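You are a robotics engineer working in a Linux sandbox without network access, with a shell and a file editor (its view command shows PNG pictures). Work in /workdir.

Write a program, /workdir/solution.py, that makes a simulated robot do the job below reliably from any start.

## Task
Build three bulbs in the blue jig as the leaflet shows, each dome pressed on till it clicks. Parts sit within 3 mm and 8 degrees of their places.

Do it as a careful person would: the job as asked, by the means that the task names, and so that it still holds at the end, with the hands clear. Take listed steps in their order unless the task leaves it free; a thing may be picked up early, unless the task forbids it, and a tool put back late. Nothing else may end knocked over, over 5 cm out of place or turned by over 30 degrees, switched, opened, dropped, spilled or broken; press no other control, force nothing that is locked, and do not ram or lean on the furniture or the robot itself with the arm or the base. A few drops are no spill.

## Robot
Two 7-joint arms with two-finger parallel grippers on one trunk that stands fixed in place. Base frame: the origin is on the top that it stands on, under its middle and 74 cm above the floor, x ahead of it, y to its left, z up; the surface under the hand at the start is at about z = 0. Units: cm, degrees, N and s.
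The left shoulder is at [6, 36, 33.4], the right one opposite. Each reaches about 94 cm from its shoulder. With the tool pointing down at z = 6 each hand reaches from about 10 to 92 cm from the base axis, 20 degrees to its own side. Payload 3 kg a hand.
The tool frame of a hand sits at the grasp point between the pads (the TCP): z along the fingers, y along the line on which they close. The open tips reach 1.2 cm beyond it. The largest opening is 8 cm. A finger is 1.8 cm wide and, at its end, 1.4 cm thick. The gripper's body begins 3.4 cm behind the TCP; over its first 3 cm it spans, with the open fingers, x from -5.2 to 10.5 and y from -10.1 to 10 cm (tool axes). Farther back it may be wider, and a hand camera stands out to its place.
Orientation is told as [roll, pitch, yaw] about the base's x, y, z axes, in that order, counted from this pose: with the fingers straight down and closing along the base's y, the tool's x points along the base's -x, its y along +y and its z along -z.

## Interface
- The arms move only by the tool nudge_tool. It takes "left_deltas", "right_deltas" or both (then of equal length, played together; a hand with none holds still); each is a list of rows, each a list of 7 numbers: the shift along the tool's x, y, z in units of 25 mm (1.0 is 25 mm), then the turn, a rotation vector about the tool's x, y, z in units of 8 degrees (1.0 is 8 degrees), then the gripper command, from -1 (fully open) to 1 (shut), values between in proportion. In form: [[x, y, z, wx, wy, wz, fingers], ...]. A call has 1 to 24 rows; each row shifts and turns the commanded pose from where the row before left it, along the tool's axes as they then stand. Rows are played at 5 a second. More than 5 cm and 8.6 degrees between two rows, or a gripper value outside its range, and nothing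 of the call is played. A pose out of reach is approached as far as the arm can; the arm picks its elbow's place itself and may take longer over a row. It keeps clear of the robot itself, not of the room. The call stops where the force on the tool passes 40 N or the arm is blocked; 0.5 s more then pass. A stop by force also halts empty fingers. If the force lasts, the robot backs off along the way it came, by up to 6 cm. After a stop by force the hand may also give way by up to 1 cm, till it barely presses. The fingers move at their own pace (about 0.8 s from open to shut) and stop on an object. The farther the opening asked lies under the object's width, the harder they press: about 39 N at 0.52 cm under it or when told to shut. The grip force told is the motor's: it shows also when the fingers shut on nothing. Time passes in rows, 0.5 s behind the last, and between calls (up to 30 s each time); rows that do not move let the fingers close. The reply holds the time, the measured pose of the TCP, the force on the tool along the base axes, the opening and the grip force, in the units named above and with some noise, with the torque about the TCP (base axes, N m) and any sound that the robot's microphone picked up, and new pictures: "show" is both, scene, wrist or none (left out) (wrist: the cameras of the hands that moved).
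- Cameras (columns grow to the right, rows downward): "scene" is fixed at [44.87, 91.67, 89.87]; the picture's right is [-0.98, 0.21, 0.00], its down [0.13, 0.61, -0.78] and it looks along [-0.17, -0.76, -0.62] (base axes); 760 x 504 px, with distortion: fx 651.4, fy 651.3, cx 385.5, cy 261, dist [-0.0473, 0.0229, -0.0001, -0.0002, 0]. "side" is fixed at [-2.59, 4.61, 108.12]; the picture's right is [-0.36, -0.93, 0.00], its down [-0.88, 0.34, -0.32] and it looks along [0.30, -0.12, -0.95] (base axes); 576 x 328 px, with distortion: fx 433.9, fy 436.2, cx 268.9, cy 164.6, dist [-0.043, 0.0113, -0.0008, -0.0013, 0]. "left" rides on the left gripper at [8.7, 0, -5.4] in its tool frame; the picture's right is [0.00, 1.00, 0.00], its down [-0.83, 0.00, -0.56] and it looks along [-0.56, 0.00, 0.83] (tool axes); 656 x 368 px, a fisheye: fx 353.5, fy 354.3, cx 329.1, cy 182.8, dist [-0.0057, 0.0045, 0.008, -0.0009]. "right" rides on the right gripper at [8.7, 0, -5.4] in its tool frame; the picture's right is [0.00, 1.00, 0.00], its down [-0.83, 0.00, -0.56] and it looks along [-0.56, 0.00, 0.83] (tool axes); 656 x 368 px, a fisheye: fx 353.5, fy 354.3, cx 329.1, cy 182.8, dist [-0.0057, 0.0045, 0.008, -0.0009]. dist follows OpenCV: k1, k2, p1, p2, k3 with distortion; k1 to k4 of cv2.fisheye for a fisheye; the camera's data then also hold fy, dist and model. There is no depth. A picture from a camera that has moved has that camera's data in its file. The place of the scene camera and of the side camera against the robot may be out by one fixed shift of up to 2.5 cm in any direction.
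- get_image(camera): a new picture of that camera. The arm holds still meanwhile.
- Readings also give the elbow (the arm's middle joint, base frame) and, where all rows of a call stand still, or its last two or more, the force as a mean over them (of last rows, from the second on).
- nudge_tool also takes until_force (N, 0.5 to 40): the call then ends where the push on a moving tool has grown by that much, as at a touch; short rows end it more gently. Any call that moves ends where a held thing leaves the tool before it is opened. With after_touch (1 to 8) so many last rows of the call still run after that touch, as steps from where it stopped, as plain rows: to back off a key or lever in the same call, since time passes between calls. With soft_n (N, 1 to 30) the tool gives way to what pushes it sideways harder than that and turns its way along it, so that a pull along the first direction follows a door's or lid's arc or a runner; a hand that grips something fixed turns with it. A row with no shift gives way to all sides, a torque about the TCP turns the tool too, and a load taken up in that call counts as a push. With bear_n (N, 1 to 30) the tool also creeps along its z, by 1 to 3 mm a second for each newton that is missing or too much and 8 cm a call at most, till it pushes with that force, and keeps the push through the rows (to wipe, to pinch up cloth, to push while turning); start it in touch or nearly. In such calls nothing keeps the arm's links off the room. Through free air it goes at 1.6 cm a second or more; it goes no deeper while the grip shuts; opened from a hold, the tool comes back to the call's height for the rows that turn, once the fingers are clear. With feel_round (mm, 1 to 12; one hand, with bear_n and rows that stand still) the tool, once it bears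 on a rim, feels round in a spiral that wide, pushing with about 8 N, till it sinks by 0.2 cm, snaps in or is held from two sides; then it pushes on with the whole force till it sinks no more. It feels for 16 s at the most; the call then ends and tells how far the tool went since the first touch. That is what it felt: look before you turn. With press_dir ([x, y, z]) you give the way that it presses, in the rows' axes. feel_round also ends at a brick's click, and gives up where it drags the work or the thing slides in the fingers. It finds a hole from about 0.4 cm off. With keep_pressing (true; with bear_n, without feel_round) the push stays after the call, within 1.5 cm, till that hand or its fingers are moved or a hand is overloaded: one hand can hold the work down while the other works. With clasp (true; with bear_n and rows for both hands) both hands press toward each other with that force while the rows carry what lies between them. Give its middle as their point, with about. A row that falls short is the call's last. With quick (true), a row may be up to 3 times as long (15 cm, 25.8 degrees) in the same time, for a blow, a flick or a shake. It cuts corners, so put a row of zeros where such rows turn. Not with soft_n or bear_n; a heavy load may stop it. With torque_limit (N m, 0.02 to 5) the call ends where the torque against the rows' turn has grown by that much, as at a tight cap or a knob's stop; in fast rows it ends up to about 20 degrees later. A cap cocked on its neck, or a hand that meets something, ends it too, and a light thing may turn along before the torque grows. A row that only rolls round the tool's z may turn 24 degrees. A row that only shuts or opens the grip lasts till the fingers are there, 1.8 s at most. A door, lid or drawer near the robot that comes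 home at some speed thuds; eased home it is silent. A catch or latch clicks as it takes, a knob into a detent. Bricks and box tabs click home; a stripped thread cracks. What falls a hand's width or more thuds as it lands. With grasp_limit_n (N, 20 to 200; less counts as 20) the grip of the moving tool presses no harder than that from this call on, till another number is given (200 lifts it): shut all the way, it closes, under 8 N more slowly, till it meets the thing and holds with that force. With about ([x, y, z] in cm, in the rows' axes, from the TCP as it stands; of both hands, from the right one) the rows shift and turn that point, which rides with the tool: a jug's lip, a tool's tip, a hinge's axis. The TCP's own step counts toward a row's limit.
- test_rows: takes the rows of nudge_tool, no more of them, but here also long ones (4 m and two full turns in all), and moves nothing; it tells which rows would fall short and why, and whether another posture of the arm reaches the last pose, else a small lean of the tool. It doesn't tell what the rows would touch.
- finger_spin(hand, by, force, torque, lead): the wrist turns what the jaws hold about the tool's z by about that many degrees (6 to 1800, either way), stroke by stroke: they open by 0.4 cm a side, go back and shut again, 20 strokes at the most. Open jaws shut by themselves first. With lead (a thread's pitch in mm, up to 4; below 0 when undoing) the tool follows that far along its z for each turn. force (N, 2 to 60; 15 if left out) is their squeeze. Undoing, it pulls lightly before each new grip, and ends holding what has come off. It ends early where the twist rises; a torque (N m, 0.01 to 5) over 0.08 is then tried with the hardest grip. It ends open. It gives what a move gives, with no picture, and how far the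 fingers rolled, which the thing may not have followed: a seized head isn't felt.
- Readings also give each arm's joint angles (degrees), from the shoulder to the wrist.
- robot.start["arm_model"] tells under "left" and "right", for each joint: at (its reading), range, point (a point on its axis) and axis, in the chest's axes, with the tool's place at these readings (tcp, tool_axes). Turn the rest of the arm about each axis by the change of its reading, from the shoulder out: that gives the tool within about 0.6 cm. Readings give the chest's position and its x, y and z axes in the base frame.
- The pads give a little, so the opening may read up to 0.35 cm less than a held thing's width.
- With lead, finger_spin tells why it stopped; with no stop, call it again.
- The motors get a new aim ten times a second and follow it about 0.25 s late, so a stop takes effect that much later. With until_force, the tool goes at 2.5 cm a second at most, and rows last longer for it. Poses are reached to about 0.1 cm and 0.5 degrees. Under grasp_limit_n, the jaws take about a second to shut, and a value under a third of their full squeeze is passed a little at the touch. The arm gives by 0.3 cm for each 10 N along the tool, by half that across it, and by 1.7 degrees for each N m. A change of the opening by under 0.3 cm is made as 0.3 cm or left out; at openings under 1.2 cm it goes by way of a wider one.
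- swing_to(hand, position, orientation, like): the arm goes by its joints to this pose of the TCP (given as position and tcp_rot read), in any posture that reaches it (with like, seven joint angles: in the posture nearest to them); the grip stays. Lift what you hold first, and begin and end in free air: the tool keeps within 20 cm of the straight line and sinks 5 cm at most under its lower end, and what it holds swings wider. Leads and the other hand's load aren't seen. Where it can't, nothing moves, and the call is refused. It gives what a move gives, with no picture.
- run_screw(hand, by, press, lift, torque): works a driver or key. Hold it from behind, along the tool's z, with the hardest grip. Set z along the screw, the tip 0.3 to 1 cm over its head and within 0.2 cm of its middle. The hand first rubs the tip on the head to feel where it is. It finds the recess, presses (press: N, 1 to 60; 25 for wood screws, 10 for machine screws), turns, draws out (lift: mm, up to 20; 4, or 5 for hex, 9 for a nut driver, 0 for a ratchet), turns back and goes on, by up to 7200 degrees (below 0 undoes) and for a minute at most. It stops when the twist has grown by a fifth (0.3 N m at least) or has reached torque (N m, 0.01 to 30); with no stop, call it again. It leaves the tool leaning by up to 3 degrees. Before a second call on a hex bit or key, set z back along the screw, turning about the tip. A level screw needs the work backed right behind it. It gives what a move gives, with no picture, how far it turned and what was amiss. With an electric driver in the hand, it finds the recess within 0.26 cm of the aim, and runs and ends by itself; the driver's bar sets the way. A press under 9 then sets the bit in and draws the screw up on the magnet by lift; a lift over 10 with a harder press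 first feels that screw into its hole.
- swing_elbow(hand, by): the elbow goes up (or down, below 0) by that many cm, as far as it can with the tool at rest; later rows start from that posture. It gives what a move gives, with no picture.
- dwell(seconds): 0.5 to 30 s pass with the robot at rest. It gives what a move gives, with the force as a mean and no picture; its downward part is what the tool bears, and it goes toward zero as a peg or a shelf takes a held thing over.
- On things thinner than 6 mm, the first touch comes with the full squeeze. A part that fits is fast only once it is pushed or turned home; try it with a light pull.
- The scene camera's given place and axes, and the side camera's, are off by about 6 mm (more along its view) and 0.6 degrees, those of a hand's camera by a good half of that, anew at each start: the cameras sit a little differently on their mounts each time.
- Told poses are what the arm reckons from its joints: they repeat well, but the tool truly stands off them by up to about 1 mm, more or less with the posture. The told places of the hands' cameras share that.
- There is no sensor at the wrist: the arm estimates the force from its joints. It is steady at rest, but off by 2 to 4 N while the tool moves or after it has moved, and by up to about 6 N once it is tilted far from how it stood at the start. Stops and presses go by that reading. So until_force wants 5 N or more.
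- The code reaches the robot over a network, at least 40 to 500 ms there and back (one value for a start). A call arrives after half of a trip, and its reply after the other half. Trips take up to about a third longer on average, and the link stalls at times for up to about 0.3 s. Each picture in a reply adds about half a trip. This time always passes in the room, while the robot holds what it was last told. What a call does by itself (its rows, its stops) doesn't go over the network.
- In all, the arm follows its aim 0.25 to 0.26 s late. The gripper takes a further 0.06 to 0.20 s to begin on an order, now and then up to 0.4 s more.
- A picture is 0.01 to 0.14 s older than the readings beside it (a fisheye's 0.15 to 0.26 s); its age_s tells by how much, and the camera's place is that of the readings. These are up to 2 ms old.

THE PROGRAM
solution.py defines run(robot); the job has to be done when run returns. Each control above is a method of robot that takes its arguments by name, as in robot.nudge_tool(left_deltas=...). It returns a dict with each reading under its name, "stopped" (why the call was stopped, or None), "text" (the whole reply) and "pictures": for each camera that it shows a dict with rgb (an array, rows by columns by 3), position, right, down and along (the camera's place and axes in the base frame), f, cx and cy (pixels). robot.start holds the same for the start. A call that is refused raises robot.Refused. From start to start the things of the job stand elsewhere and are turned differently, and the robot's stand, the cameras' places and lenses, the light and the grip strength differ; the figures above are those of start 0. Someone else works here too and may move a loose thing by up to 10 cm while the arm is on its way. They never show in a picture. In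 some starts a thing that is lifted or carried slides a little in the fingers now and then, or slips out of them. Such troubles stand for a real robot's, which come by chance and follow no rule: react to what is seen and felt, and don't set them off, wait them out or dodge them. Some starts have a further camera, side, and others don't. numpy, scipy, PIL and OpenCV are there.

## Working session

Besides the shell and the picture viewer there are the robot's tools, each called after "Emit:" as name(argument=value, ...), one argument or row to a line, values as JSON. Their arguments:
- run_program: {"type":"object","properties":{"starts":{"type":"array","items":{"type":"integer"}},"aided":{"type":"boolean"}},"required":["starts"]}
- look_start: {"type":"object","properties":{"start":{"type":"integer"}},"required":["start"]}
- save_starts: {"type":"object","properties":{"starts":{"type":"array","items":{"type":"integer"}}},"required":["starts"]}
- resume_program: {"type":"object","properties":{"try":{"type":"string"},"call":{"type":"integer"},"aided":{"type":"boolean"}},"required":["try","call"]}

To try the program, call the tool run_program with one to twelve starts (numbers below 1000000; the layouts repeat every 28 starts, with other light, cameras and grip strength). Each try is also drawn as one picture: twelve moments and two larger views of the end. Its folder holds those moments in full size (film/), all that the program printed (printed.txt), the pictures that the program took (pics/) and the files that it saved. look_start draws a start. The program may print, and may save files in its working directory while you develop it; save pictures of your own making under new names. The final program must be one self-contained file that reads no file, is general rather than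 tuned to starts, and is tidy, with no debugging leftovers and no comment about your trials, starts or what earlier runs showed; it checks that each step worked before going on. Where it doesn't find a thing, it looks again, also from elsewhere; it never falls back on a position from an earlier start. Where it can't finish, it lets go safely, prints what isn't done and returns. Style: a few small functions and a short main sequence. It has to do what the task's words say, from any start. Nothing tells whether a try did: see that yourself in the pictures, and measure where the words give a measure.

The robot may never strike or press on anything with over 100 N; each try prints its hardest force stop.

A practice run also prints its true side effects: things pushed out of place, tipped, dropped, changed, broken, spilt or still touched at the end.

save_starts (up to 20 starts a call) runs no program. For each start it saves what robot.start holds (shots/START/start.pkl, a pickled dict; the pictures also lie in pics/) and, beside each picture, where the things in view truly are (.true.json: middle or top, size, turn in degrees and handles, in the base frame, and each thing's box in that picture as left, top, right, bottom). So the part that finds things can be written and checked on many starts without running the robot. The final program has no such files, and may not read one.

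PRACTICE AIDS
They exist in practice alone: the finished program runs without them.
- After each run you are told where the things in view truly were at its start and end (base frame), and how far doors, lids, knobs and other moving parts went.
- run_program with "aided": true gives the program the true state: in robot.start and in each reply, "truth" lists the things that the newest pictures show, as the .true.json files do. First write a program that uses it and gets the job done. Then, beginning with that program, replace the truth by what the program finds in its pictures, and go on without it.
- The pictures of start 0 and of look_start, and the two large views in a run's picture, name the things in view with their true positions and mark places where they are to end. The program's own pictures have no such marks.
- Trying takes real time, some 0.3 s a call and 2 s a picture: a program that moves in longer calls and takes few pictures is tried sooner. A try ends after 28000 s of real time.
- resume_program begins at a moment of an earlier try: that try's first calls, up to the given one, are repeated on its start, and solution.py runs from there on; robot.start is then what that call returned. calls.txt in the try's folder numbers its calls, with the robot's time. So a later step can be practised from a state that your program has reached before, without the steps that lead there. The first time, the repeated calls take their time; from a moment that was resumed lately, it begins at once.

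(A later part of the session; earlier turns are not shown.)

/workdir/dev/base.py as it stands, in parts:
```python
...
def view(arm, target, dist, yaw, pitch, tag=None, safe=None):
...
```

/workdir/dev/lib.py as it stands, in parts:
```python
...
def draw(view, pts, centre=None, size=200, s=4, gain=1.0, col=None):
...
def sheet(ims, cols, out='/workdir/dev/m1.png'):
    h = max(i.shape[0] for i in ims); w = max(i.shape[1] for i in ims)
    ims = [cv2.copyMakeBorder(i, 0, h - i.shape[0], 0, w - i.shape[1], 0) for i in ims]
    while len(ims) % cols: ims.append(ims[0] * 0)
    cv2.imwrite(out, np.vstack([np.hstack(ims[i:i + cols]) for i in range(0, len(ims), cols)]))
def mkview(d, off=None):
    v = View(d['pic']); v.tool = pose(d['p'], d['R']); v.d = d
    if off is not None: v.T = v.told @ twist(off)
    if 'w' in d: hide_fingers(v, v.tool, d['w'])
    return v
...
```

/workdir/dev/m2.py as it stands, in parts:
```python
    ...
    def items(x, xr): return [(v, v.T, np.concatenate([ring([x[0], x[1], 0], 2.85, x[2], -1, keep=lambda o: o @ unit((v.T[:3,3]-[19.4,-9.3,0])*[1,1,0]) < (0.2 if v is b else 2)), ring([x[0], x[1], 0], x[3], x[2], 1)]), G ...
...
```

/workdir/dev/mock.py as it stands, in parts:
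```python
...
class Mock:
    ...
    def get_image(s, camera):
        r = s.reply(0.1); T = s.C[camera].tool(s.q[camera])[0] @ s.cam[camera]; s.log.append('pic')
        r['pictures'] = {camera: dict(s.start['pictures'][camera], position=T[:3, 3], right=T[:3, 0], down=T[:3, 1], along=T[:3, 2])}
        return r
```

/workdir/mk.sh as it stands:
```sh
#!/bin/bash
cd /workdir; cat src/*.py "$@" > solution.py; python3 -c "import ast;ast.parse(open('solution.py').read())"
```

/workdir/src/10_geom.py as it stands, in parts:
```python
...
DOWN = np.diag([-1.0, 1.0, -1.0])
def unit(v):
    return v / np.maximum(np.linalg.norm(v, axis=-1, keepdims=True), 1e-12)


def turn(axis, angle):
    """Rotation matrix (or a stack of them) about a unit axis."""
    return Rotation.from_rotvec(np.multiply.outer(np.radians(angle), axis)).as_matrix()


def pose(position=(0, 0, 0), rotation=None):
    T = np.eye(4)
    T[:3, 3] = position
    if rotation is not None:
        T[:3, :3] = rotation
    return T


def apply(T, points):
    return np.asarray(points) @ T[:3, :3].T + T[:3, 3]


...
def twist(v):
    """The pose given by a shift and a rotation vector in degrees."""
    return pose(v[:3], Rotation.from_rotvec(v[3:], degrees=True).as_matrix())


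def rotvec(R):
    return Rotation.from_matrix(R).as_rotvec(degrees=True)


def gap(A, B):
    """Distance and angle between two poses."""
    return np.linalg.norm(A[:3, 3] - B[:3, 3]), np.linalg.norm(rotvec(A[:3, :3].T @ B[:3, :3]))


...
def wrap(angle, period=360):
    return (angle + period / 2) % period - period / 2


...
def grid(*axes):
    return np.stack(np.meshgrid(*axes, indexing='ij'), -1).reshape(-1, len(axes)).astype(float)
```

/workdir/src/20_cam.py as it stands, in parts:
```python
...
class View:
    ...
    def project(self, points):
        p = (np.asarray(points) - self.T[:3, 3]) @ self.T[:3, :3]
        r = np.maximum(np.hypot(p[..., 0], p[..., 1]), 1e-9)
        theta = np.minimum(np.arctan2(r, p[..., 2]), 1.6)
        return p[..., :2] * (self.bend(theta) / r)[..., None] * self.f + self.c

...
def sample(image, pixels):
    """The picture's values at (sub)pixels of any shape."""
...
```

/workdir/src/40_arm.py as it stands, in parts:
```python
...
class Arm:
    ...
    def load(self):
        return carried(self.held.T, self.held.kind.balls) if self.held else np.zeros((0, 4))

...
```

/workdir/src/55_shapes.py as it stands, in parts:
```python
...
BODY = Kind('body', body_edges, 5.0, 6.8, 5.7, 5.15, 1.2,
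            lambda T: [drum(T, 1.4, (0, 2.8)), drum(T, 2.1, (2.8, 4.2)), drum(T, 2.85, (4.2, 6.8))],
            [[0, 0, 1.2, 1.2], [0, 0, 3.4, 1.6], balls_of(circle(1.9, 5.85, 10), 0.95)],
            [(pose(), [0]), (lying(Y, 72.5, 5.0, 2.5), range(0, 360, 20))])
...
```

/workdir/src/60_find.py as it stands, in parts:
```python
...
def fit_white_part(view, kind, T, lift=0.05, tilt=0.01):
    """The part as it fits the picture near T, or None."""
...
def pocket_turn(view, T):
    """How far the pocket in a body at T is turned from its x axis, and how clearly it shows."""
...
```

```bash
cd /workdir && sed -n 197,217p runs/015_start94/calls.txt | tr '\n' ';'; echo; sed 's/  */ /g' runs/017_start94/trace.txt | awk '$1>=214 && $1<=236' | cut -c1-140; cat > dev/e21.py <<'EOF'

def run(robot):
    r = robot.start
    print(r['left_position'], r['left_tcp_rot'], r['left_width'], r['left_ft_force'])
    x = robot.get_image(camera='left'); cv2.imwrite('a.png', x['pictures']['left']['rgb'][::-1, ::-1, ::-1])
    print([(t['name'], t['centre'], t['tilt']) for t in x['truth'] if t['centre'][1] < -19 and 25 < t['centre'][0] < 33])
EOF
./mk.sh dev/e21.py
```

```text
197 360.5 s get_image;198 361.7 s nudge_tool;199 362.7 s nudge_tool;200 363.7 s nudge_tool;201 366.2 s nudge_tool;202 367.2 s nudge_tool;203 368.2 s nudge_tool;204 369.2 s nudge_tool;205 371.0 s nudge_tool;206 372.0 s nudge_tool;207 373.0 s nudge_tool;208 374.0 s nudge_tool;209 379.8 s nudge_tool;210 381.4 s nudge_tool;211 383.0 s nudge_tool;212 384.0 s nudge_tool;213 385.0 s nudge_tool;214 386.0 s nudge_tool;215 388.7 s nudge_tool;216 390.2 s nudge_tool;217 391.6 s nudge_tool;
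 214 352.2 l swing off1 T[ 29.12 -21.82 13.43][ -0.3 -0.2 -92.5] w0.80 F [ 0. -0. -1.] [ 65. 28. 4. 111. -2. 41. -23.] 
 215 353.5 insert l dwell T[ 29.13 -21.81 13.44][ -0.3 -0.2 -92.6] w0.80 F [ 0. 0. -1.] 
 216 353.5 insert l get_i T[ 29.13 -21.81 13.44][ -0.3 -0.2 -92.6] w0.80 F [ 0. 0. -1.] 
 217 355.1 insert l nudge n1 g0.00 T[ 29.08 -21.71 13.42][ 0.2 -0.1 -92.1] w0.80 F [-0. 0. -2.] 
 218 356.1 insert l nudge n1 g0.00 T[ 29.22 -21.75 13.41][ 0.2 -0.1 -92.1] w0.80 F [ 1. 0. -0.] 
 219 357.1 insert l nudge n1 g0.00 T[ 29.16 -21.78 13.4 ][ -0.3 -0.2 -92.1] w0.80 F [0. 0. 0.] 
 220 359.5 insert l nudge n5 g0.00 until=8 T[ 29.12 -21.68 9.38][ 0.1 -0.1 -92.5] w0.80 F [ 1. 1. -1.] 
 221 360.5 insert l nudge n1 g0.00 T[ 29.25 -21.8 9.39][ 0.1 -0.1 -91.9] w0.80 F [ 1. 0. -1.] 
 222 361.5 insert l nudge n1 g0.00 T[ 29.06 -21.75 9.36][ 0.1 -0.1 -92.5] w0.80 F [ 1. -1. -1.] 
 223 362.5 insert l nudge n1 g0.00 T[ 29.2 -21.73 9.36][ 0.1 -0.1 -92.5] w0.80 F [ 1. -1. -0.] 
 224 364.3 insert l nudge n5 g0.00 until=6 T[ 29.14 -21.71 8.02][ 0.1 -0.6 -92. ] w0.80 F [1. 1. 1.] 
 225 365.2 insert l nudge n1 g0.00 T[ 29.17 -21.76 8.45][ -0.5 -0.1 -91.9] w0.80 F [0. 0. 0.] 
 226 366.2 insert l nudge n1 g0.00 T[ 29.13 -21.78 8.3 ][ 0.1 -0.1 -92.5] w0.80 F [ 0. -0. -2.] 
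 227 367.2 insert l nudge n1 g0.00 T[ 29.13 -21.78 8.42][ 0.1 -0.1 -91.9] w0.80 F [ 1. -0. -1.] 
 228 368.4 insert l nudge n1 g1.25 grasp=20 T[ 29.13 -21.78 8.41][ 0.1 -0.1 -92. ] w1.30 F [ 0. -0. -1.] 
 229 370.0 insert l nudge n4 g1.25 T[ 29.16 -21.72 13.37][ 0.1 -0.1 -92. ] w1.30 F [ 0. 0. -2.] 
 230 371.4 press l nudge n1 g0.00 grasp=20 T[ 29.17 -21.73 13.4 ][ 0.1 -0.1 -92. ] w0.00 F [ 0. 0. -2.] 
 231 372.4 press l nudge n1 g0.00 T[ 29.24 -21.81 13.42][ 0.1 -0.1 -92. ] w0.00 F [ 0. 0. -1.] 
 232 373.4 press l nudge n1 g0.00 T[ 29.3 -21.73 13.29][ 0.1 -0.1 -92. ] w0.00 F [ 0. 0. -1.] 
 233 374.4 press l nudge n1 g0.00 T[ 29.4 -21.78 13.4 ][ 0.1 -0.1 -92. ] w0.00 F [ 0. -1. -1.] 
 234 376.9 press l nudge n5 g0.00 until=8 T[ 29.32 -21.82 9.2 ][ 0.1 -0.1 -92. ] w0.00 F [ 0. 0. -1.] 
 235 379.0 press l nudge n5 g0.00 until=6 T[ 29.24 -21.82 8.17][ 0.1 -0.1 -92. ] w0.00 F [1. 0. 0.] stopped in row 5 ( 
 236 380.6 press l nudge n4 g0.00 T[ 29.3 -21.73 13.35][ 0.1 -0.1 -92. ] w0.00 F [ 0. -1. -0.] 
```

Emit:
resume_program(
  try="015_start94",
  call=209,
  aided=true,
)

```text
start 94: the program ran to its end; ended at 380 s after 1 calls; force stops 0; side effects: bulb body is still touched; picture: runs/020_start94/film.png
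truly, at the start (base frame, cm): bulb body middle [17.5, -10.2, 3.4], turned 3.0 degrees; bulb driver middle [43.6, 5.7, 1.5], turned 56.0 degrees; diode plate middle [22.8, -19.0, 0.7], turned -47.0 degrees; bulb body middle [27.0, 21.1, 4.0], turned -87.0 degrees; bulb driver middle [32.7, 21.7, 2.1], turned -117.0 degrees; diode plate middle [12.4, -18.3, 0.7], turned 171.0 degrees; bulb body middle [49.6, 16.2, 3.4], turned 165.0 degrees; bulb driver middle [17.9, -4.0, 1.5], turned 155.0 degrees; diode plate middle [16.4, -43.7, 0.7], turned 109.0 degrees; opal dome middle [3.7, -20.5, 2.1], turned 165.0 degrees; opal dome middle [39.5, -26.5, 2.1], turned -164.0 degrees; opal dome middle [45.1, -42.0, 2.1], turned 44.0 degrees; leaflet middle [58.9, -13.2, 13.3], turned -90.0 degrees; scrap tray middle [32.2, 46.0, 1.5], turned -90.0 degrees
truly, at the end (base frame, cm): bulb body middle [29.2, -13.0, 4.6], turned 89.0 degrees; bulb driver middle [43.6, 5.7, 1.5], turned 56.0 degrees; diode plate middle [22.8, -19.0, 0.7], turned -47.0 degrees; bulb body middle [29.2, -4.2, 4.6], turned -91.0 degrees; bulb driver middle [32.7, 21.7, 2.1], turned -117.0 degrees; diode plate middle [12.4, -18.3, 0.7], turned 171.0 degrees; bulb body middle [29.2, -21.8, 4.6], turned 89.0 degrees; bulb driver middle [29.2, -21.8, 5.5], turned -91.0 degrees; diode plate middle [16.4, -43.7, 0.7], turned 109.0 degrees; opal dome middle [3.7, -20.5, 2.1], turned 165.0 degrees; opal dome middle [39.5, -26.5, 2.1], turned -164.0 degrees; opal dome middle [45.1, -42.0, 2.1], turned 44.0 degrees; leaflet middle [58.9, -13.2, 13.3], turned -90.0 degrees
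[29.17, -21.77, 8.17] [-0.3, 0.0, -90.6] 1.27 [0.7, 0.6, 0.4]
[('bulb body', [29.2, -21.8, 4.6], 0), ('bulb driver', [29.2, -21.8, 5.5], 0)]
```

```bash
cd /workdir && cat > dev/t_cmd.py <<'EOF'
exec(open('/workdir/dev/lib.py').read())
def calls(run):
    f = open(run + '/calls.pkl', 'rb')
    while True:
        try: yield pickle.load(f)
        except EOFError: return
def meas(r, h): return pose(r[h + '_position'], Rotation.from_euler('xyz', r[h + '_tcp_rot'], True).as_matrix() @ DOWN)
if __name__ == '__main__':
  E = {}
  for run in sorted(glob.glob('/workdir/runs/017_*')):
    cmd = {}; last = {}
    for c, a, r in calls(run):
        if c == 'swing_to':
            h = a['hand']; cmd[h] = pose(a['position'], Rotation.from_euler('xyz', a['orientation'], True).as_matrix() @ DOWN); k = 'swing'
        elif c == 'nudge_tool':
            h = 'left' if 'left_deltas' in a else 'right'
            if h not in cmd: continue
            old = cmd[h]
            for row in a[h + '_deltas']: cmd[h] = cmd[h] @ twist(np.r_[np.array(row[:3]) * 2.5, np.array(row[3:6]) * 8])
            d = gap(old, cmd[h])[0]; k = 'still' if d < 1e-3 else 'small' if d < .5 else 'down' if cmd[h][2, 3] < old[2, 3] else 'up'
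            if 'until_force' in a: k += 'F'
        else: continue
        M = meas(r, h)
        if r['stopped']: cmd[h] = M; continue
        e = np.r_[M[:3, 3] - cmd[h][:3, 3], rotvec(M[:3, :3] @ cmd[h][:3, :3].T)]
        if h in last: E.setdefault(k, []).append(np.r_[e, e[:3] - last[h][:3]])
        last[h] = e
  for k, v in E.items():
    v = np.array(v); print(k, len(v), 'med', np.median(v, 0), '\n    p68', np.percentile(np.abs(v), 68, axis=0), '\n    p95', np.percentile(np.abs(v), 95, axis=0))
EOF
python3 dev/t_cmd.py
```

```text
swing 545 med [-0.  0. -0.  0. -0.  0.  0.  0. -0.] 
    p68 [0.04 0.04 0.03 0.14 0.13 0.14 0.05 0.05 0.04] 
    p95 [0.08 0.07 0.07 0.28 0.27 0.27 0.11 0.11 0.09]
still 174 med [-0.    0.   -0.01  0.    0.    0.    0.    0.   -0.01] 
    p68 [0.03 0.03 0.03 0.11 0.11 0.1  0.02 0.02 0.02] 
    p95 [0.08 0.08 0.07 0.27 0.28 0.26 0.11 0.08 0.04]
small 449 med [ 0.01 -0.    0.   -0.    0.    0.    0.   -0.   -0.  ] 
    p68 [0.04 0.04 0.04 0.17 0.14 0.17 0.05 0.04 0.04] 
    p95 [0.08 0.08 0.07 0.3  0.28 0.3  0.09 0.09 0.09]
downF 116 med [0.   0.   0.01 0.   0.01 0.   0.01 0.01 0.01] 
    p68 [0.04 0.04 0.04 0.15 0.15 0.17 0.04 0.04 0.04] 
    p95 [0.07 0.08 0.08 0.3  0.3  0.3  0.08 0.07 0.08]
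up 115 med [-0.01 -0.   -0.    0.    0.    0.   -0.01  0.    0.  ] 
    p68 [0.05 0.06 0.04 0.1  0.1  0.1  0.05 0.06 0.04] 
    p95 [0.1  0.12 0.07 0.27 0.24 0.37 0.09 0.12 0.08]
smallF 4 med [-0.03  0.01  0.04 -0.07  0.01 -0.2  -0.01  0.03  0.02] 
    p68 [0.05 0.04 0.04 0.14 0.1  0.29 0.04 0.04 0.03] 
    p95 [0.09 0.06 0.06 0.25 0.38 0.3  0.05 0.05 0.04]
down 3 med [ 0.07 -0.11  4.47 -0.46  0.67  0.5   0.01 -0.05  1.51] 
    p68 [0.07 0.13 5.01 0.54 0.77 0.54 0.01 0.05 1.51] 
    p95 [0.07 0.16 5.82 0.66 0.92 0.59 0.02 0.05 1.51]
```

```bash
cd /workdir && sed 's/  */ /g' runs/017_start98/trace.txt | awk '$1>=152 && $1<=162' | cut -c1-170; python3 - <<'EOF'
exec(open('/workdir/dev/t_cmd.py').read().split("if __name__")[0])
for i,(c,a,r) in enumerate(calls('/workdir/runs/017_start98'),1):
    if 156<=i<=160: print(i, np.sum([x[:3] for x in a['left_deltas']],0)*2.5, {k:v for k,v in r.items() if not k.startswith(('left_','right_','chest'))}, r['left_joint angles'])
EOF
```

```text
 152 238.5 pick l swing off4 T[42.76 32.27 19.4 ][ -6.9 -15.2 3.2] w7.75 F [-2. 2. 0.] [ -86. 15. 97. 140. 154. -27. -145.] 
 153 239.9 pick l swing off0 T[26.82 34.66 10.11][ 0.1 -0.2 5.2] w7.75 F [-1. 2. -2.] [ -69. 8. 82. 161. 154. -20. -138.] 
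 154 241.0 pick l dwell T[26.83 34.66 10.11][ 0.1 -0.1 5.1] w7.75 F [-1. 1. -1.] 
 155 241.0 pick l get_i T[26.83 34.66 10.11][ 0.1 -0.1 5.1] w7.75 F [-1. 1. -1.] 
 156 242.0 pick l nudge n1 g7.80 T[26.83 34.66 10.11][ 0.1 -0.1 5.1] w7.75 F [-1. 1. -1.] 
 157 243.5 pick l nudge n4 g7.80 until=8 T[26.87 34.59 8.43][-0.2 0.3 5.1] w7.75 F [-2. 1. -1.] 
 158 244.3 pick l nudge n1 g7.80 T[26.86 34.6 8.44][-0.2 0.3 5.1] w7.75 F [-2. 1. -1.] 
 159 245.2 pick l nudge n1 g7.80 T[26.86 34.6 8.44][-0.2 0.3 5.1] w7.75 F [-2. 1. -1.] 
 160 246.0 pick l nudge n1 g7.80 T[26.86 34.6 8.44][-0.2 0.3 5.1] w7.75 F [-2. 1. -1.] 
 161 246.8 recover l nudge n1 g8.00 grasp=20 T[26.86 34.6 8.44][-0.2 0.3 5.1] w7.75 F [-2. 1. -1.] 
 162 248.2 recover l nudge n4 g8.00 T[26.8 34.63 14.36][-0.2 0.3 5.1] w7.75 F [-1. 2. -1.] 
156 [-0.01 -0.02 -0.  ] {'stopped': None, 'clock': 242.0, "left joints allow a turn about the tool's z of": [110.0, -260.0], 'truth': [{'name': 'bulb body', 'centre': [24.2, 10.8, 4.6], 'size': [5.7, 5.7, 6.8], 'yaw': -88.0, 'tilt': 0, 'foot_top_z': [1.2, 8.0]}, {'name': 'bulb driver', 'centre': [35.2, 44.0, 1.5], 'size': [1.6, 0.9, 3.0], 'yaw': -71.0, 'tilt': 0, 'foot_top_z': [0.0, 3.0]}, {'name': 'diode plate', 'centre': [11.7, 2.0, 0.7], 'size': [5.1, 5.1, 1.4], 'yaw': -97.0, 'tilt': 0, 'foot_top_z': [0.0, 1.4]}, {'name': 'bulb body', 'centre': [26.7, 34.7, 4.0], 'size': [5.7, 5.7, 6.8], 'yaw': 171.0, 'tilt': 0, 'foot_top_z': [0.6, 7.4]}, {'name': 'bulb driver', 'centre': [40.1, -8.0, 1.5], 'size': [1.6, 0.9, 3.0], 'yaw': 145.0, 'tilt': 0, 'foot_top_z': [0.0, 3.0]}, {'name': 'diode plate', 'centre': [34.9, -20.9, 0.7], 'size': [5.1, 5.1, 1.4], 'yaw': -27.0, 'tilt': 0, 'foot_top_z': [0.0, 1.4]}, {'name': 'bulb body', 'centre': [24.2, -6.7, 4.6], 'size': [5.7, 5.7, 6.8], 'yaw':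 91.0, 'tilt': 0, 'foot_top_z': [1.2, 8.0]}, {'name': 'bulb driver', 'centre': [39.9, -0.9, 1.5], 'size': [1.6, 0.9, 3.0], 'yaw': -178.0, 'tilt': 0, 'foot_top_z': [0.0, 3.0]}, {'name': 'diode plate', 'centre': [16.0, -19.3, 0.7], 'size': [5.1, 5.1, 1.4], 'yaw': 93.0, 'tilt': 0, 'foot_top_z': [0.0, 1.4]}, {'name': 'opal dome', 'centre': [7.4, -19.8, 2.1], 'size': [5.9, 5.9, 4.1], 'yaw': -169.0, 'tilt': 0, 'foot_top_z': [0.0, 4.1]}, {'name': 'opal dome', 'centre': [9.9, -9.0, 2.1], 'size': [5.9, 5.9, 4.1], 'yaw': -91.0, 'tilt': 0, 'foot_top_z': [0.0, 4.1]}, {'name': 'opal dome', 'centre': [33.4, -7.8, 2.1], 'size': [5.9, 5.9, 4.1], 'yaw': 144.0, 'tilt': 0, 'foot_top_z': [0.0, 4.1]}, {'name': 'scrap tray', 'centre': [27.2, 61.0, 1.5], 'size': [13.0, 10.0, 3.0], 'yaw': -90.0, 'tilt': 0, 'foot_top_z': [0.0, 3.0]}, {'name': 'leaflet', 'centre': [54.2, 3.7, 13.3], 'size': [42.0, 19.3, 26.5], 'yaw': -91.0, 'tilt': 0, 'foot_top_z': [0.0, 26.5]}]} [-68.4, 8.5, 81.3, 160.8, 154.0, -19.7, -137.4]
157 [-0.   -0.02  3.18] {'stopped': None, 'clock': 243.5, 'left hand out of reach, approached as far as the arm can': "row 3 (row 3: the arm would meet the robot's body; short by 0.7 cm and 0.0 degrees)", "left joints allow a turn about the tool's z of": [120.0, -260.0], 'truth': [{'name': 'bulb body', 'centre': [24.2, 10.8, 4.6], 'size': [5.7, 5.7, 6.8], 'yaw': -88.0, 'tilt': 0, 'foot_top_z': [1.2, 8.0]}, {'name': 'bulb driver', 'centre': [35.2, 44.0, 1.5], 'size': [1.6, 0.9, 3.0], 'yaw': -71.0, 'tilt': 0, 'foot_top_z': [0.0, 3.0]}, {'name': 'diode plate', 'centre': [11.7, 2.0, 0.7], 'size': [5.1, 5.1, 1.4], 'yaw': -97.0, 'tilt': 0, 'foot_top_z': [0.0, 1.4]}, {'name': 'bulb body', 'centre': [26.7, 34.7, 4.0], 'size': [5.7, 5.7, 6.8], 'yaw': 171.0, 'tilt': 0, 'foot_top_z': [0.6, 7.4]}, {'name':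 'bulb driver', 'centre': [40.1, -8.0, 1.5], 'size': [1.6, 0.9, 3.0], 'yaw': 145.0, 'tilt': 0, 'foot_top_z': [0.0, 3.0]}, {'name': 'diode plate', 'centre': [34.9, -20.9, 0.7], 'size': [5.1, 5.1, 1.4], 'yaw': -27.0, 'tilt': 0, 'foot_top_z': [0.0, 1.4]}, {'name': 'bulb body', 'centre': [24.2, -6.7, 4.6], 'size': [5.7, 5.7, 6.8], 'yaw': 91.0, 'tilt': 0, 'foot_top_z': [1.2, 8.0]}, {'name': 'bulb driver', 'centre': [39.9, -0.9, 1.5], 'size': [1.6, 0.9, 3.0], 'yaw': -178.0, 'tilt': 0, 'foot_top_z': [0.0, 3.0]}, {'name': 'diode plate', 'centre': [16.0, -19.3, 0.7], 'size': [5.1, 5.1, 1.4], 'yaw': 93.0, 'tilt': 0, 'foot_top_z': [0.0, 1.4]}, {'name': 'opal dome', 'centre': [7.4, -19.8, 2.1], 'size': [5.9, 5.9, 4.1], 'yaw': -169.0, 'tilt': 0, 'foot_top_z': [0.0, 4.1]}, {'name': 'opal dome', 'centre': [9.9, -9.0, 2.1], 'size': [5.9, 5.9, 4.1], 'yaw': -91.0, 'tilt': 0, 'foot_top_z': [0.0, 4.1]}, {'name': 'opal dome', 'centre': [33.4, -7.8, 2.1], 'size': [5.9, 5.9, 4.1], 'yaw': 144.0, 'tilt': 0, 'foot_top_z': [0.0, 4.1]}, {'name': 'scrap tray', 'centre': [27.2, 61.0, 1.5], 'size': [13.0, 10.0, 3.0], 'yaw': -90.0, 'tilt': 0, 'foot_top_z': [0.0, 3.0]}, {'name': 'leaflet', 'centre': [54.2, 3.7, 13.3], 'size': [42.0, 19.3, 26.5], 'yaw': -91.0, 'tilt': 0, 'foot_top_z': [0.0, 26.5]}]} [-53.1, 11.2, 68.6, 161.8, 144.2, -17.4, -125.2]
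158 [0.02 0.06 1.5 ] {'stopped': None, 'clock': 244.3, 'left hand out of reach, approached as far as the arm can': "row 1 (row 1: the arm would meet the robot's body; short by 1.5 cm and 0.0 degrees)", "left joints allow a turn about the tool's z of": [120.0, -260.0], 'truth': [{'name': 'bulb body', 'centre': [24.2, 10.8, 4.6], 'size': [5.7, 5.7, 6.8], 'yaw': -88.0, 'tilt': 0, 'foot_top_z': [1.2, 8.0]}, {'name': 'bulb driver', 'centre': [35.2, 44.0, 1.5], 'size': [1.6, 0.9, 3.0], 'yaw': -71.0, 'tilt': 0, 'foot_top_z': [0.0, 3.0]}, {'name': 'diode plate', 'centre': [11.7, 2.0, 0.7], 'size': [5.1, 5.1, 1.4], 'yaw': -97.0, 'tilt': 0, 'foot_top_z': [0.0, 1.4]}, {'name': 'bulb body', 'centre': [26.7, 34.7, 4.0], 'size': [5.7, 5.7, 6.8], 'yaw': 171.0, 'tilt': 0, 'foot_top_z': [0.6, 7.4]}, {'name': 'bulb driver', 'centre': [40.1, -8.0, 1.5], 'size': [1.6, 0.9, 3.0], 'yaw': 145.0, 'tilt': 0, 'foot_top_z': [0.0, 3.0]}, {'name': 'diode plate', 'centre': [34.9, -20.9, 0.7], 'size': [5.1, 5.1, 1.4], 'yaw': -27.0, 'tilt': 0, 'foot_top_z': [0.0, 1.4]}, {'name': 'bulb body', 'centre': [24.2, -6.7, 4.6], 'size': [5.7, 5.7, 6.8], 'yaw': 91.0, 'tilt': 0, 'foot_top_z': [1.2, 8.0]}, {'name': 'bulb driver', 'centre': [39.9, -0.9, 1.5], 'size': [1.6, 0.9, 3.0], 'yaw': -178.0, 'tilt': 0, 'foot_top_z': [0.0, 3.0]}, {'name': 'diode plate', 'centre': [16.0, -19.3, 0.7], 'size': [5.1, 5.1, 1.4], 'yaw': 93.0, 'tilt': 0, 'foot_top_z': [0.0, 1.4]}, {'name': 'opal dome', 'centre': [7.4, -19.8, 2.1], 'size': [5.9, 5.9, 4.1], 'yaw': -169.0, 'tilt': 0, 'foot_top_z': [0.0, 4.1]}, {'name': 'opal dome', 'centre': [9.9, -9.0, 2.1], 'size': [5.9, 5.9, 4.1], 'yaw': -91.0, 'tilt': 0, 'foot_top_z': [0.0, 4.1]}, {'name': 'opal dome', 'centre': [33.4, -7.8, 2.1], 'size': [5.9, 5.9, 4.1], 'yaw': 144.0, 'tilt': 0, 'foot_top_z':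 [0.0, 4.1]}, {'name': 'scrap tray', 'centre': [27.2, 61.0, 1.5], 'size': [13.0, 10.0, 3.0], 'yaw': -90.0, 'tilt': 0, 'foot_top_z': [0.0, 3.0]}, {'name': 'leaflet', 'centre': [54.2, 3.7, 13.3], 'size': [42.0, 19.3, 26.5], 'yaw': -91.0, 'tilt': 0, 'foot_top_z': [0.0, 26.5]}]} [-53.1, 11.1, 68.6, 161.9, 144.3, -17.4, -125.3]
159 [0.01 0.05 1.51] {'stopped': None, 'clock': 245.2, 'left hand out of reach, approached as far as the arm can': "row 1 (row 1: the arm would meet the robot's body; short by 1.5 cm and 0.0 degrees)", "left joints allow a turn about the tool's z of": [120.0, -260.0], 'truth': [{'name': 'bulb body', 'centre': [24.2, 10.8, 4.6], 'size': [5.7, 5.7, 6.8], 'yaw': -88.0, 'tilt': 0, 'foot_top_z': [1.2, 8.0]}, {'name': 'bulb driver', 'centre': [35.2, 44.0, 1.5], 'size': [1.6, 0.9, 3.0], 'yaw': -71.0, 'tilt': 0, 'foot_top_z': [0.0, 3.0]}, {'name': 'diode plate', 'centre': [11.7, 2.0, 0.7], 'size': [5.1, 5.1, 1.4], 'yaw': -97.0, 'tilt': 0, 'foot_top_z': [0.0, 1.4]}, {'name': 'bulb body', 'centre': [26.7, 34.7, 4.0], 'size': [5.7, 5.7, 6.8], 'yaw': 171.0, 'tilt': 0, 'foot_top_z': [0.6, 7.4]}, {'name': 'bulb driver', 'centre': [40.1, -8.0, 1.5], 'size': [1.6, 0.9, 3.0], 'yaw': 145.0, 'tilt': 0, 'foot_top_z': [0.0, 3.0]}, {'name': 'diode plate', 'centre': [34.9, -20.9, 0.7], 'size': [5.1, 5.1, 1.4], 'yaw': -27.0, 'tilt': 0, 'foot_top_z': [0.0, 1.4]}, {'name': 'bulb body', 'centre': [24.2, -6.7, 4.6], 'size': [5.7, 5.7, 6.8], 'yaw': 91.0, 'tilt': 0, 'foot_top_z': [1.2, 8.0]}, {'name': 'bulb driver', 'centre': [39.9, -0.9, 1.5], 'size': [1.6, 0.9, 3.0], 'yaw': -178.0, 'tilt': 0, 'foot_top_z': [0.0, 3.0]}, {'name': 'diode plate', 'centre': [16.0, -19.3, 0.7], 'size': [5.1, 5.1, 1.4], 'yaw': 93.0, 'tilt': 0, 'foot_top_z': [0.0, 1.4]}, {'name': 'opal dome', 'centre': [7.4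, -19.8, 2.1], 'size': [5.9, 5.9, 4.1], 'yaw': -169.0, 'tilt': 0, 'foot_top_z': [0.0, 4.1]}, {'name': 'opal dome', 'centre': [9.9, -9.0, 2.1], 'size': [5.9, 5.9, 4.1], 'yaw': -91.0, 'tilt': 0, 'foot_top_z': [0.0, 4.1]}, {'name': 'opal dome', 'centre': [33.4, -7.8, 2.1], 'size': [5.9, 5.9, 4.1], 'yaw': 144.0, 'tilt': 0, 'foot_top_z': [0.0, 4.1]}, {'name': 'scrap tray', 'centre': [27.2, 61.0, 1.5], 'size': [13.0, 10.0, 3.0], 'yaw': -90.0, 'tilt': 0, 'foot_top_z': [0.0, 3.0]}, {'name': 'leaflet', 'centre': [54.2, 3.7, 13.3], 'size': [42.0, 19.3, 26.5], 'yaw': -91.0, 'tilt': 0, 'foot_top_z': [0.0, 26.5]}]} [-53.1, 11.1, 68.6, 161.8, 144.3, -17.4, -125.3]
160 [0.01 0.05 1.51] {'stopped': None, 'clock': 246.0, 'left hand out of reach, approached as far as the arm can': "row 1 (row 1: the arm would meet the robot's body; short by 1.5 cm and 0.0 degrees)", "left joints allow a turn about the tool's z of": [120.0, -260.0], 'truth': [{'name': 'bulb body', 'centre': [24.2, 10.8, 4.6], 'size': [5.7, 5.7, 6.8], 'yaw': -88.0, 'tilt': 0, 'foot_top_z': [1.2, 8.0]}, {'name': 'bulb driver', 'centre': [35.2, 44.0, 1.5], 'size': [1.6, 0.9, 3.0], 'yaw': -71.0, 'tilt': 0, 'foot_top_z': [0.0, 3.0]}, {'name': 'diode plate', 'centre': [11.7, 2.0, 0.7], 'size': [5.1, 5.1, 1.4], 'yaw': -97.0, 'tilt': 0, 'foot_top_z': [0.0, 1.4]}, {'name': 'bulb body', 'centre': [26.7, 34.7, 4.0], 'size': [5.7, 5.7, 6.8], 'yaw': 171.0, 'tilt': 0, 'foot_top_z': [0.6, 7.4]}, {'name': 'bulb driver', 'centre': [40.1, -8.0, 1.5], 'size': [1.6, 0.9, 3.0], 'yaw': 145.0, 'tilt': 0, 'foot_top_z': [0.0, 3.0]}, {'name': 'diode plate', 'centre': [34.9, -20.9, 0.7], 'size': [5.1, 5.1, 1.4], 'yaw': -27.0, 'tilt': 0, 'foot_top_z': [0.0, 1.4]}, {'name': 'bulb body', 'centre': [24.2, -6.7, 4.6], 'size': [5.7, 5.7, 6.8], 'yaw': 91.0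, 'tilt': 0, 'foot_top_z': [1.2, 8.0]}, {'name': 'bulb driver', 'centre': [39.9, -0.9, 1.5], 'size': [1.6, 0.9, 3.0], 'yaw': -178.0, 'tilt': 0, 'foot_top_z': [0.0, 3.0]}, {'name': 'diode plate', 'centre': [16.0, -19.3, 0.7], 'size': [5.1, 5.1, 1.4], 'yaw': 93.0, 'tilt': 0, 'foot_top_z': [0.0, 1.4]}, {'name': 'opal dome', 'centre': [7.4, -19.8, 2.1], 'size': [5.9, 5.9, 4.1], 'yaw': -169.0, 'tilt': 0, 'foot_top_z': [0.0, 4.1]}, {'name': 'opal dome', 'centre': [9.9, -9.0, 2.1], 'size': [5.9, 5.9, 4.1], 'yaw': -91.0, 'tilt': 0, 'foot_top_z': [0.0, 4.1]}, {'name': 'opal dome', 'centre': [33.4, -7.8, 2.1], 'size': [5.9, 5.9, 4.1], 'yaw': 144.0, 'tilt': 0, 'foot_top_z': [0.0, 4.1]}, {'name': 'scrap tray', 'centre': [27.2, 61.0, 1.5], 'size': [13.0, 10.0, 3.0], 'yaw': -90.0, 'tilt': 0, 'foot_top_z': [0.0, 3.0]}, {'name': 'leaflet', 'centre': [54.2, 3.7, 13.3], 'size': [42.0, 19.3, 26.5], 'yaw': -91.0, 'tilt': 0, 'foot_top_z': [0.0, 26.5]}]} [-53.1, 11.1, 68.6, 161.8, 144.3, -17.4, -125.3]
```

```bash
cd /workdir
cat > dev/t_pocket.py <<'EOF'
exec(open('/workdir/dev/lib.py').read())
cases = []
for f in sorted(glob.glob('/workdir/runs/0[1-9][0-9]_*/v*.pkl')):
    if int(f.split('/')[3][:3]) < 15: continue
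    d = pickle.load(open(f, 'rb'))
    if not d['truth'] or d['held'] or d['tag'].split('/')[-1] not in ('inspect', 'insert'): continue
    v = mkview(d); v.T = v.told @ d['mount']
    bs = [t for t in d['truth'] if t['name'] == 'bulb body' and t['tilt'] < 3]
    if not bs: continue
    t = min(bs, key=lambda t: np.linalg.norm(v.project(np.array(t['centre'])) - v.c))
    if np.linalg.norm(v.project(np.array(t['centre'])) - v.c) > 40: continue
    p = fit_white_part(v, BODY, pose(np.array(t['centre']) - 3.4 * Z), 0.05)
    if p: cases.append((f, v, p.T, t['yaw']))
if __name__ == '__main__':
    ims = []
    for f, v, T, yaw in cases:
        a, c = pocket_turn(v, T); e = wrap(a - yaw, 180); s = v.eye - apply(T, 3.7 * Z)
        print('%s:%s d%.0f t%.0f e%.0f c%.2f' % (f.split('/')[3][-3:], f[-7:-4], np.linalg.norm(s), np.degrees(np.arccos(unit(s)[2])), e, c), end=' | ')
        if abs(e) > 3.5 or len(ims) < 3: ims.append(draw(v, [apply(T @ pose(rotation=turn(Z, yaw)), grid([-.95, .95], [-.6, .6], [3.7]))], size=70, s=3.6, gain=1.1))
    sheet(ims[:15], 5)
EOF
python3 dev/t_pocket.py
```

```text
106:015 d22 t1 e4 c0.09 | 106:018 d16 t1 e6 c0.07 | 106:019 d22 t1 e0 c0.09 | 106:022 d17 t1 e0 c0.10 | 106:023 d23 t1 e3 c0.02 | 106:029 d16 t1 e-1 c0.10 | t84:016 d23 t0 e1 c0.09 | t84:019 d17 t1 e1 c0.09 | t84:020 d23 t0 e8 c0.05 | t84:023 d17 t1 e-2 c0.09 | t84:025 d17 t0 e-1 c0.09 | t94:020 d23 t1 e1 c0.06 | t94:023 d17 t1 e-1 c0.08 | t94:024 d23 t0 e1 c0.05 | t94:027 d17 t1 e-1 c0.09 | t94:028 d23 t1 e-1 c0.07 | t94:031 d17 t1 e-1 c0.09 | 106:015 d22 t1 e2 c0.08 | 106:018 d16 t1 e0 c0.09 | 106:019 d22 t1 e0 c0.09 | 106:022 d17 t1 e1 c0.09 | 106:023 d23 t1 e-1 c0.03 | 106:026 d16 t1 e0 c0.10 | 109:018 d22 t1 e1 c0.09 | 109:022 d16 t1 e-1 c0.10 | 109:023 d22 t1 e-4 c0.03 | 109:026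 d16 t2 e3 c0.07 | 109:028 d16 t2 e0 c0.07 | 109:029 d22 t1 e1 c0.06 | t84:016 d23 t0 e-1 c0.09 | t84:019 d17 t1 e-3 c0.06 | t84:020 d23 t0 e-1 c0.10 | t84:023 d17 t0 e1 c0.09 | t84:024 d23 t0 e6 c0.05 | t84:027 d17 t1 e-2 c0.10 | t84:029 d17 t0 e0 c0.10 | t93:016 d22 t1 e16 c0.01 | t93:017 d27 t0 e0 c0.03 | t93:020 d22 t1 e-1 c0.07 | t93:021 d22 t1 e3 c0.07 | t93:024 d17 t1 e1 c0.10 | t93:025 d23 t1 e0 c0.09 | t93:028 d16 t1 e4 c0.07 | t93:032 d23 t1 e-4 c0.09 | t93:035 d23 t1 e0 c0.09 | t93:038 d23 t1 e1 c0.10 | t93:041 d23 t1 e0 c0.11 | t94:016 d23 t0 e-7 c0.10 | t94:019 d17 t0 e1 c0.09 | t94:021 d17 t0 e-1 c0.07 | t94:022 d23 t0 e1 c0.05 | t94:025 d17 t1 e-3 c0.10 | t94:026 d23 t1 e1 c0.05 | t94:030 d17 t0 e0 c0.09 | t98:015 d22 t1 e-1 c0.09 | t98:018 d17 t1 e0 c0.08 | t98:019 d22 t1 e-3 c0.07 | t98:022 d16 t2 e1 c0.10 | t98:024 d16 t2 e-1 c0.10 | t98:025 d22 t1 e-1 c0.09 | t98:027 d22 t0 e3 c0.08 | t98:031 d16 t2 e1 c0.09 | 
```

View /workdir/dev/m1.png

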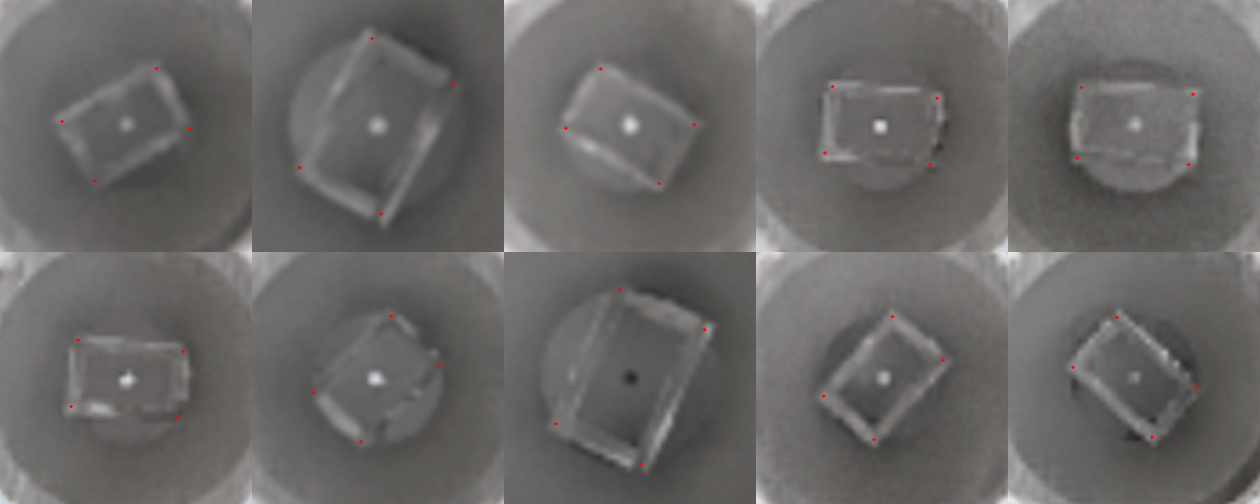

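```bash
cd /workdir && cat > dev/t_pocket2.py <<'EOF'
exec(open('/workdir/dev/t_pocket.py').read().split("if __name__")[0])
def pt(view, T, power=1.0, L=0.8, S=0.45, z=3.65, sm=2.0):
    yaws, across = np.arange(-90, 90, 1.0), np.arange(-0.3, 0.31, 0.05)
    score = 0
    for quarter, (out, half) in enumerate([(0.95, S), (0.6, L)] * 2):
        side = grid(out + across, np.linspace(-half, half, 17), [z]).reshape(len(across), -1, 3)
        points = np.einsum('yij,anj->yani', turn(Z, yaws + 90 * quarter), side)
        grey = sample(np.log(view.grey), view.project(apply(T, points)))
        score = score + half * (np.abs(np.diff(grey.mean(2), axis=1)) ** power).sum(1)
    score = ndimage.gaussian_filter1d(score, sm, mode='wrap')
    best = score.argmax()
    return yaws[best], 1 - score[np.abs(wrap(yaws - yaws[best], 180)) > 25].max() / score[best]
def pt2(view, T, L=0.8, S=0.45, z=3.65, sat=0.02):
    yaws, across = np.arange(-90, 90, 1.0), np.arange(-0.3, 0.31, 0.05)
    score = 0
    for quarter, (out, half) in enumerate([(0.95, S), (0.6, L)] * 2):
        side = grid(out + across, np.arange(-half, half + .01, 0.05), [z]).reshape(len(across), -1, 3)
        points = np.einsum('yij,anj->yani', turn(Z, yaws + 90 * quarter), side)
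        grey = sample(np.log(view.grey), view.project(apply(T, points)))
        a, b = np.gradient(grey, axis=(1, 2))
        score = score + ((np.tanh(a / sat).mean(2)) ** 2).sum(1) * half
    score = ndimage.gaussian_filter1d(score, 2, mode='wrap')
    best = score.argmax()
    return yaws[best], 1 - score[np.abs(wrap(yaws - yaws[best], 180)) > 25].max() / score[best]
D = np.array([np.linalg.norm(v.eye - apply(T, 3.7 * Z)) for f, v, T, yaw in cases])
for name, fn in [('old', pocket_turn), ('p1', pt), ('p2', lambda v, T: pt(v, T, 2)), ('p1.5 L.9', lambda v, T: pt(v, T, 1.5, .9, .55)), ('tanh', pt2), ('tanh.01', lambda v, T: pt2(v, T, sat=.01)), ('tanh L.9', lambda v, T: pt2(v, T, .9, .55, sat=.01)), ('tanh.005', lambda v, T: pt2(v, T, .9, .55, sat=.005))]:
    r = np.array([fn(v, T) for f, v, T, yaw in cases]); e = np.abs(wrap(r[:, 0] - [c[3] for c in cases], 180))
    print(name, 'near', np.percentile(e[D < 20], [50, 90, 100]), 'far', np.percentile(e[D > 20], [50, 90, 100]), 'clar', np.percentile(r[:, 1], [0, 10, 50]), 'bad', r[e > 5, 1])
EOF
python3 dev/t_pocket2.py
```

```text
old near [1. 3. 6.] far [ 1.   5.6 16. ] clar [0.01 0.05 0.09] bad [0.07 0.05 0.05 0.01 0.1 ]
p1 near [1.  1.2 3. ] far [1.  1.8 7. ] clar [0.24 0.42 0.53] bad [0.37 0.47]
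p2 near [1. 1. 2.] far [1.  1.8 6. ] clar [0.44 0.53 0.7 ] bad [0.72]
p1.5 L.9 near [0. 1. 1.] far [1. 1. 6.] clar [0.37 0.42 0.62] bad [0.59]
tanh near [0.  1.2 2. ] far [1. 2. 5.] clar [0.1  0.35 0.48] bad []
tanh.01 near [1. 1. 2.] far [1. 2. 5.] clar [0.02 0.29 0.43] bad []
tanh L.9 near [1. 2. 2.] far [1. 2. 6.] clar [0.07 0.19 0.37] bad [0.44]
tanh.005 near [1.  1.2 2. ] far [1. 2. 6.] clar [0.01 0.15 0.33] bad [0.38]
```

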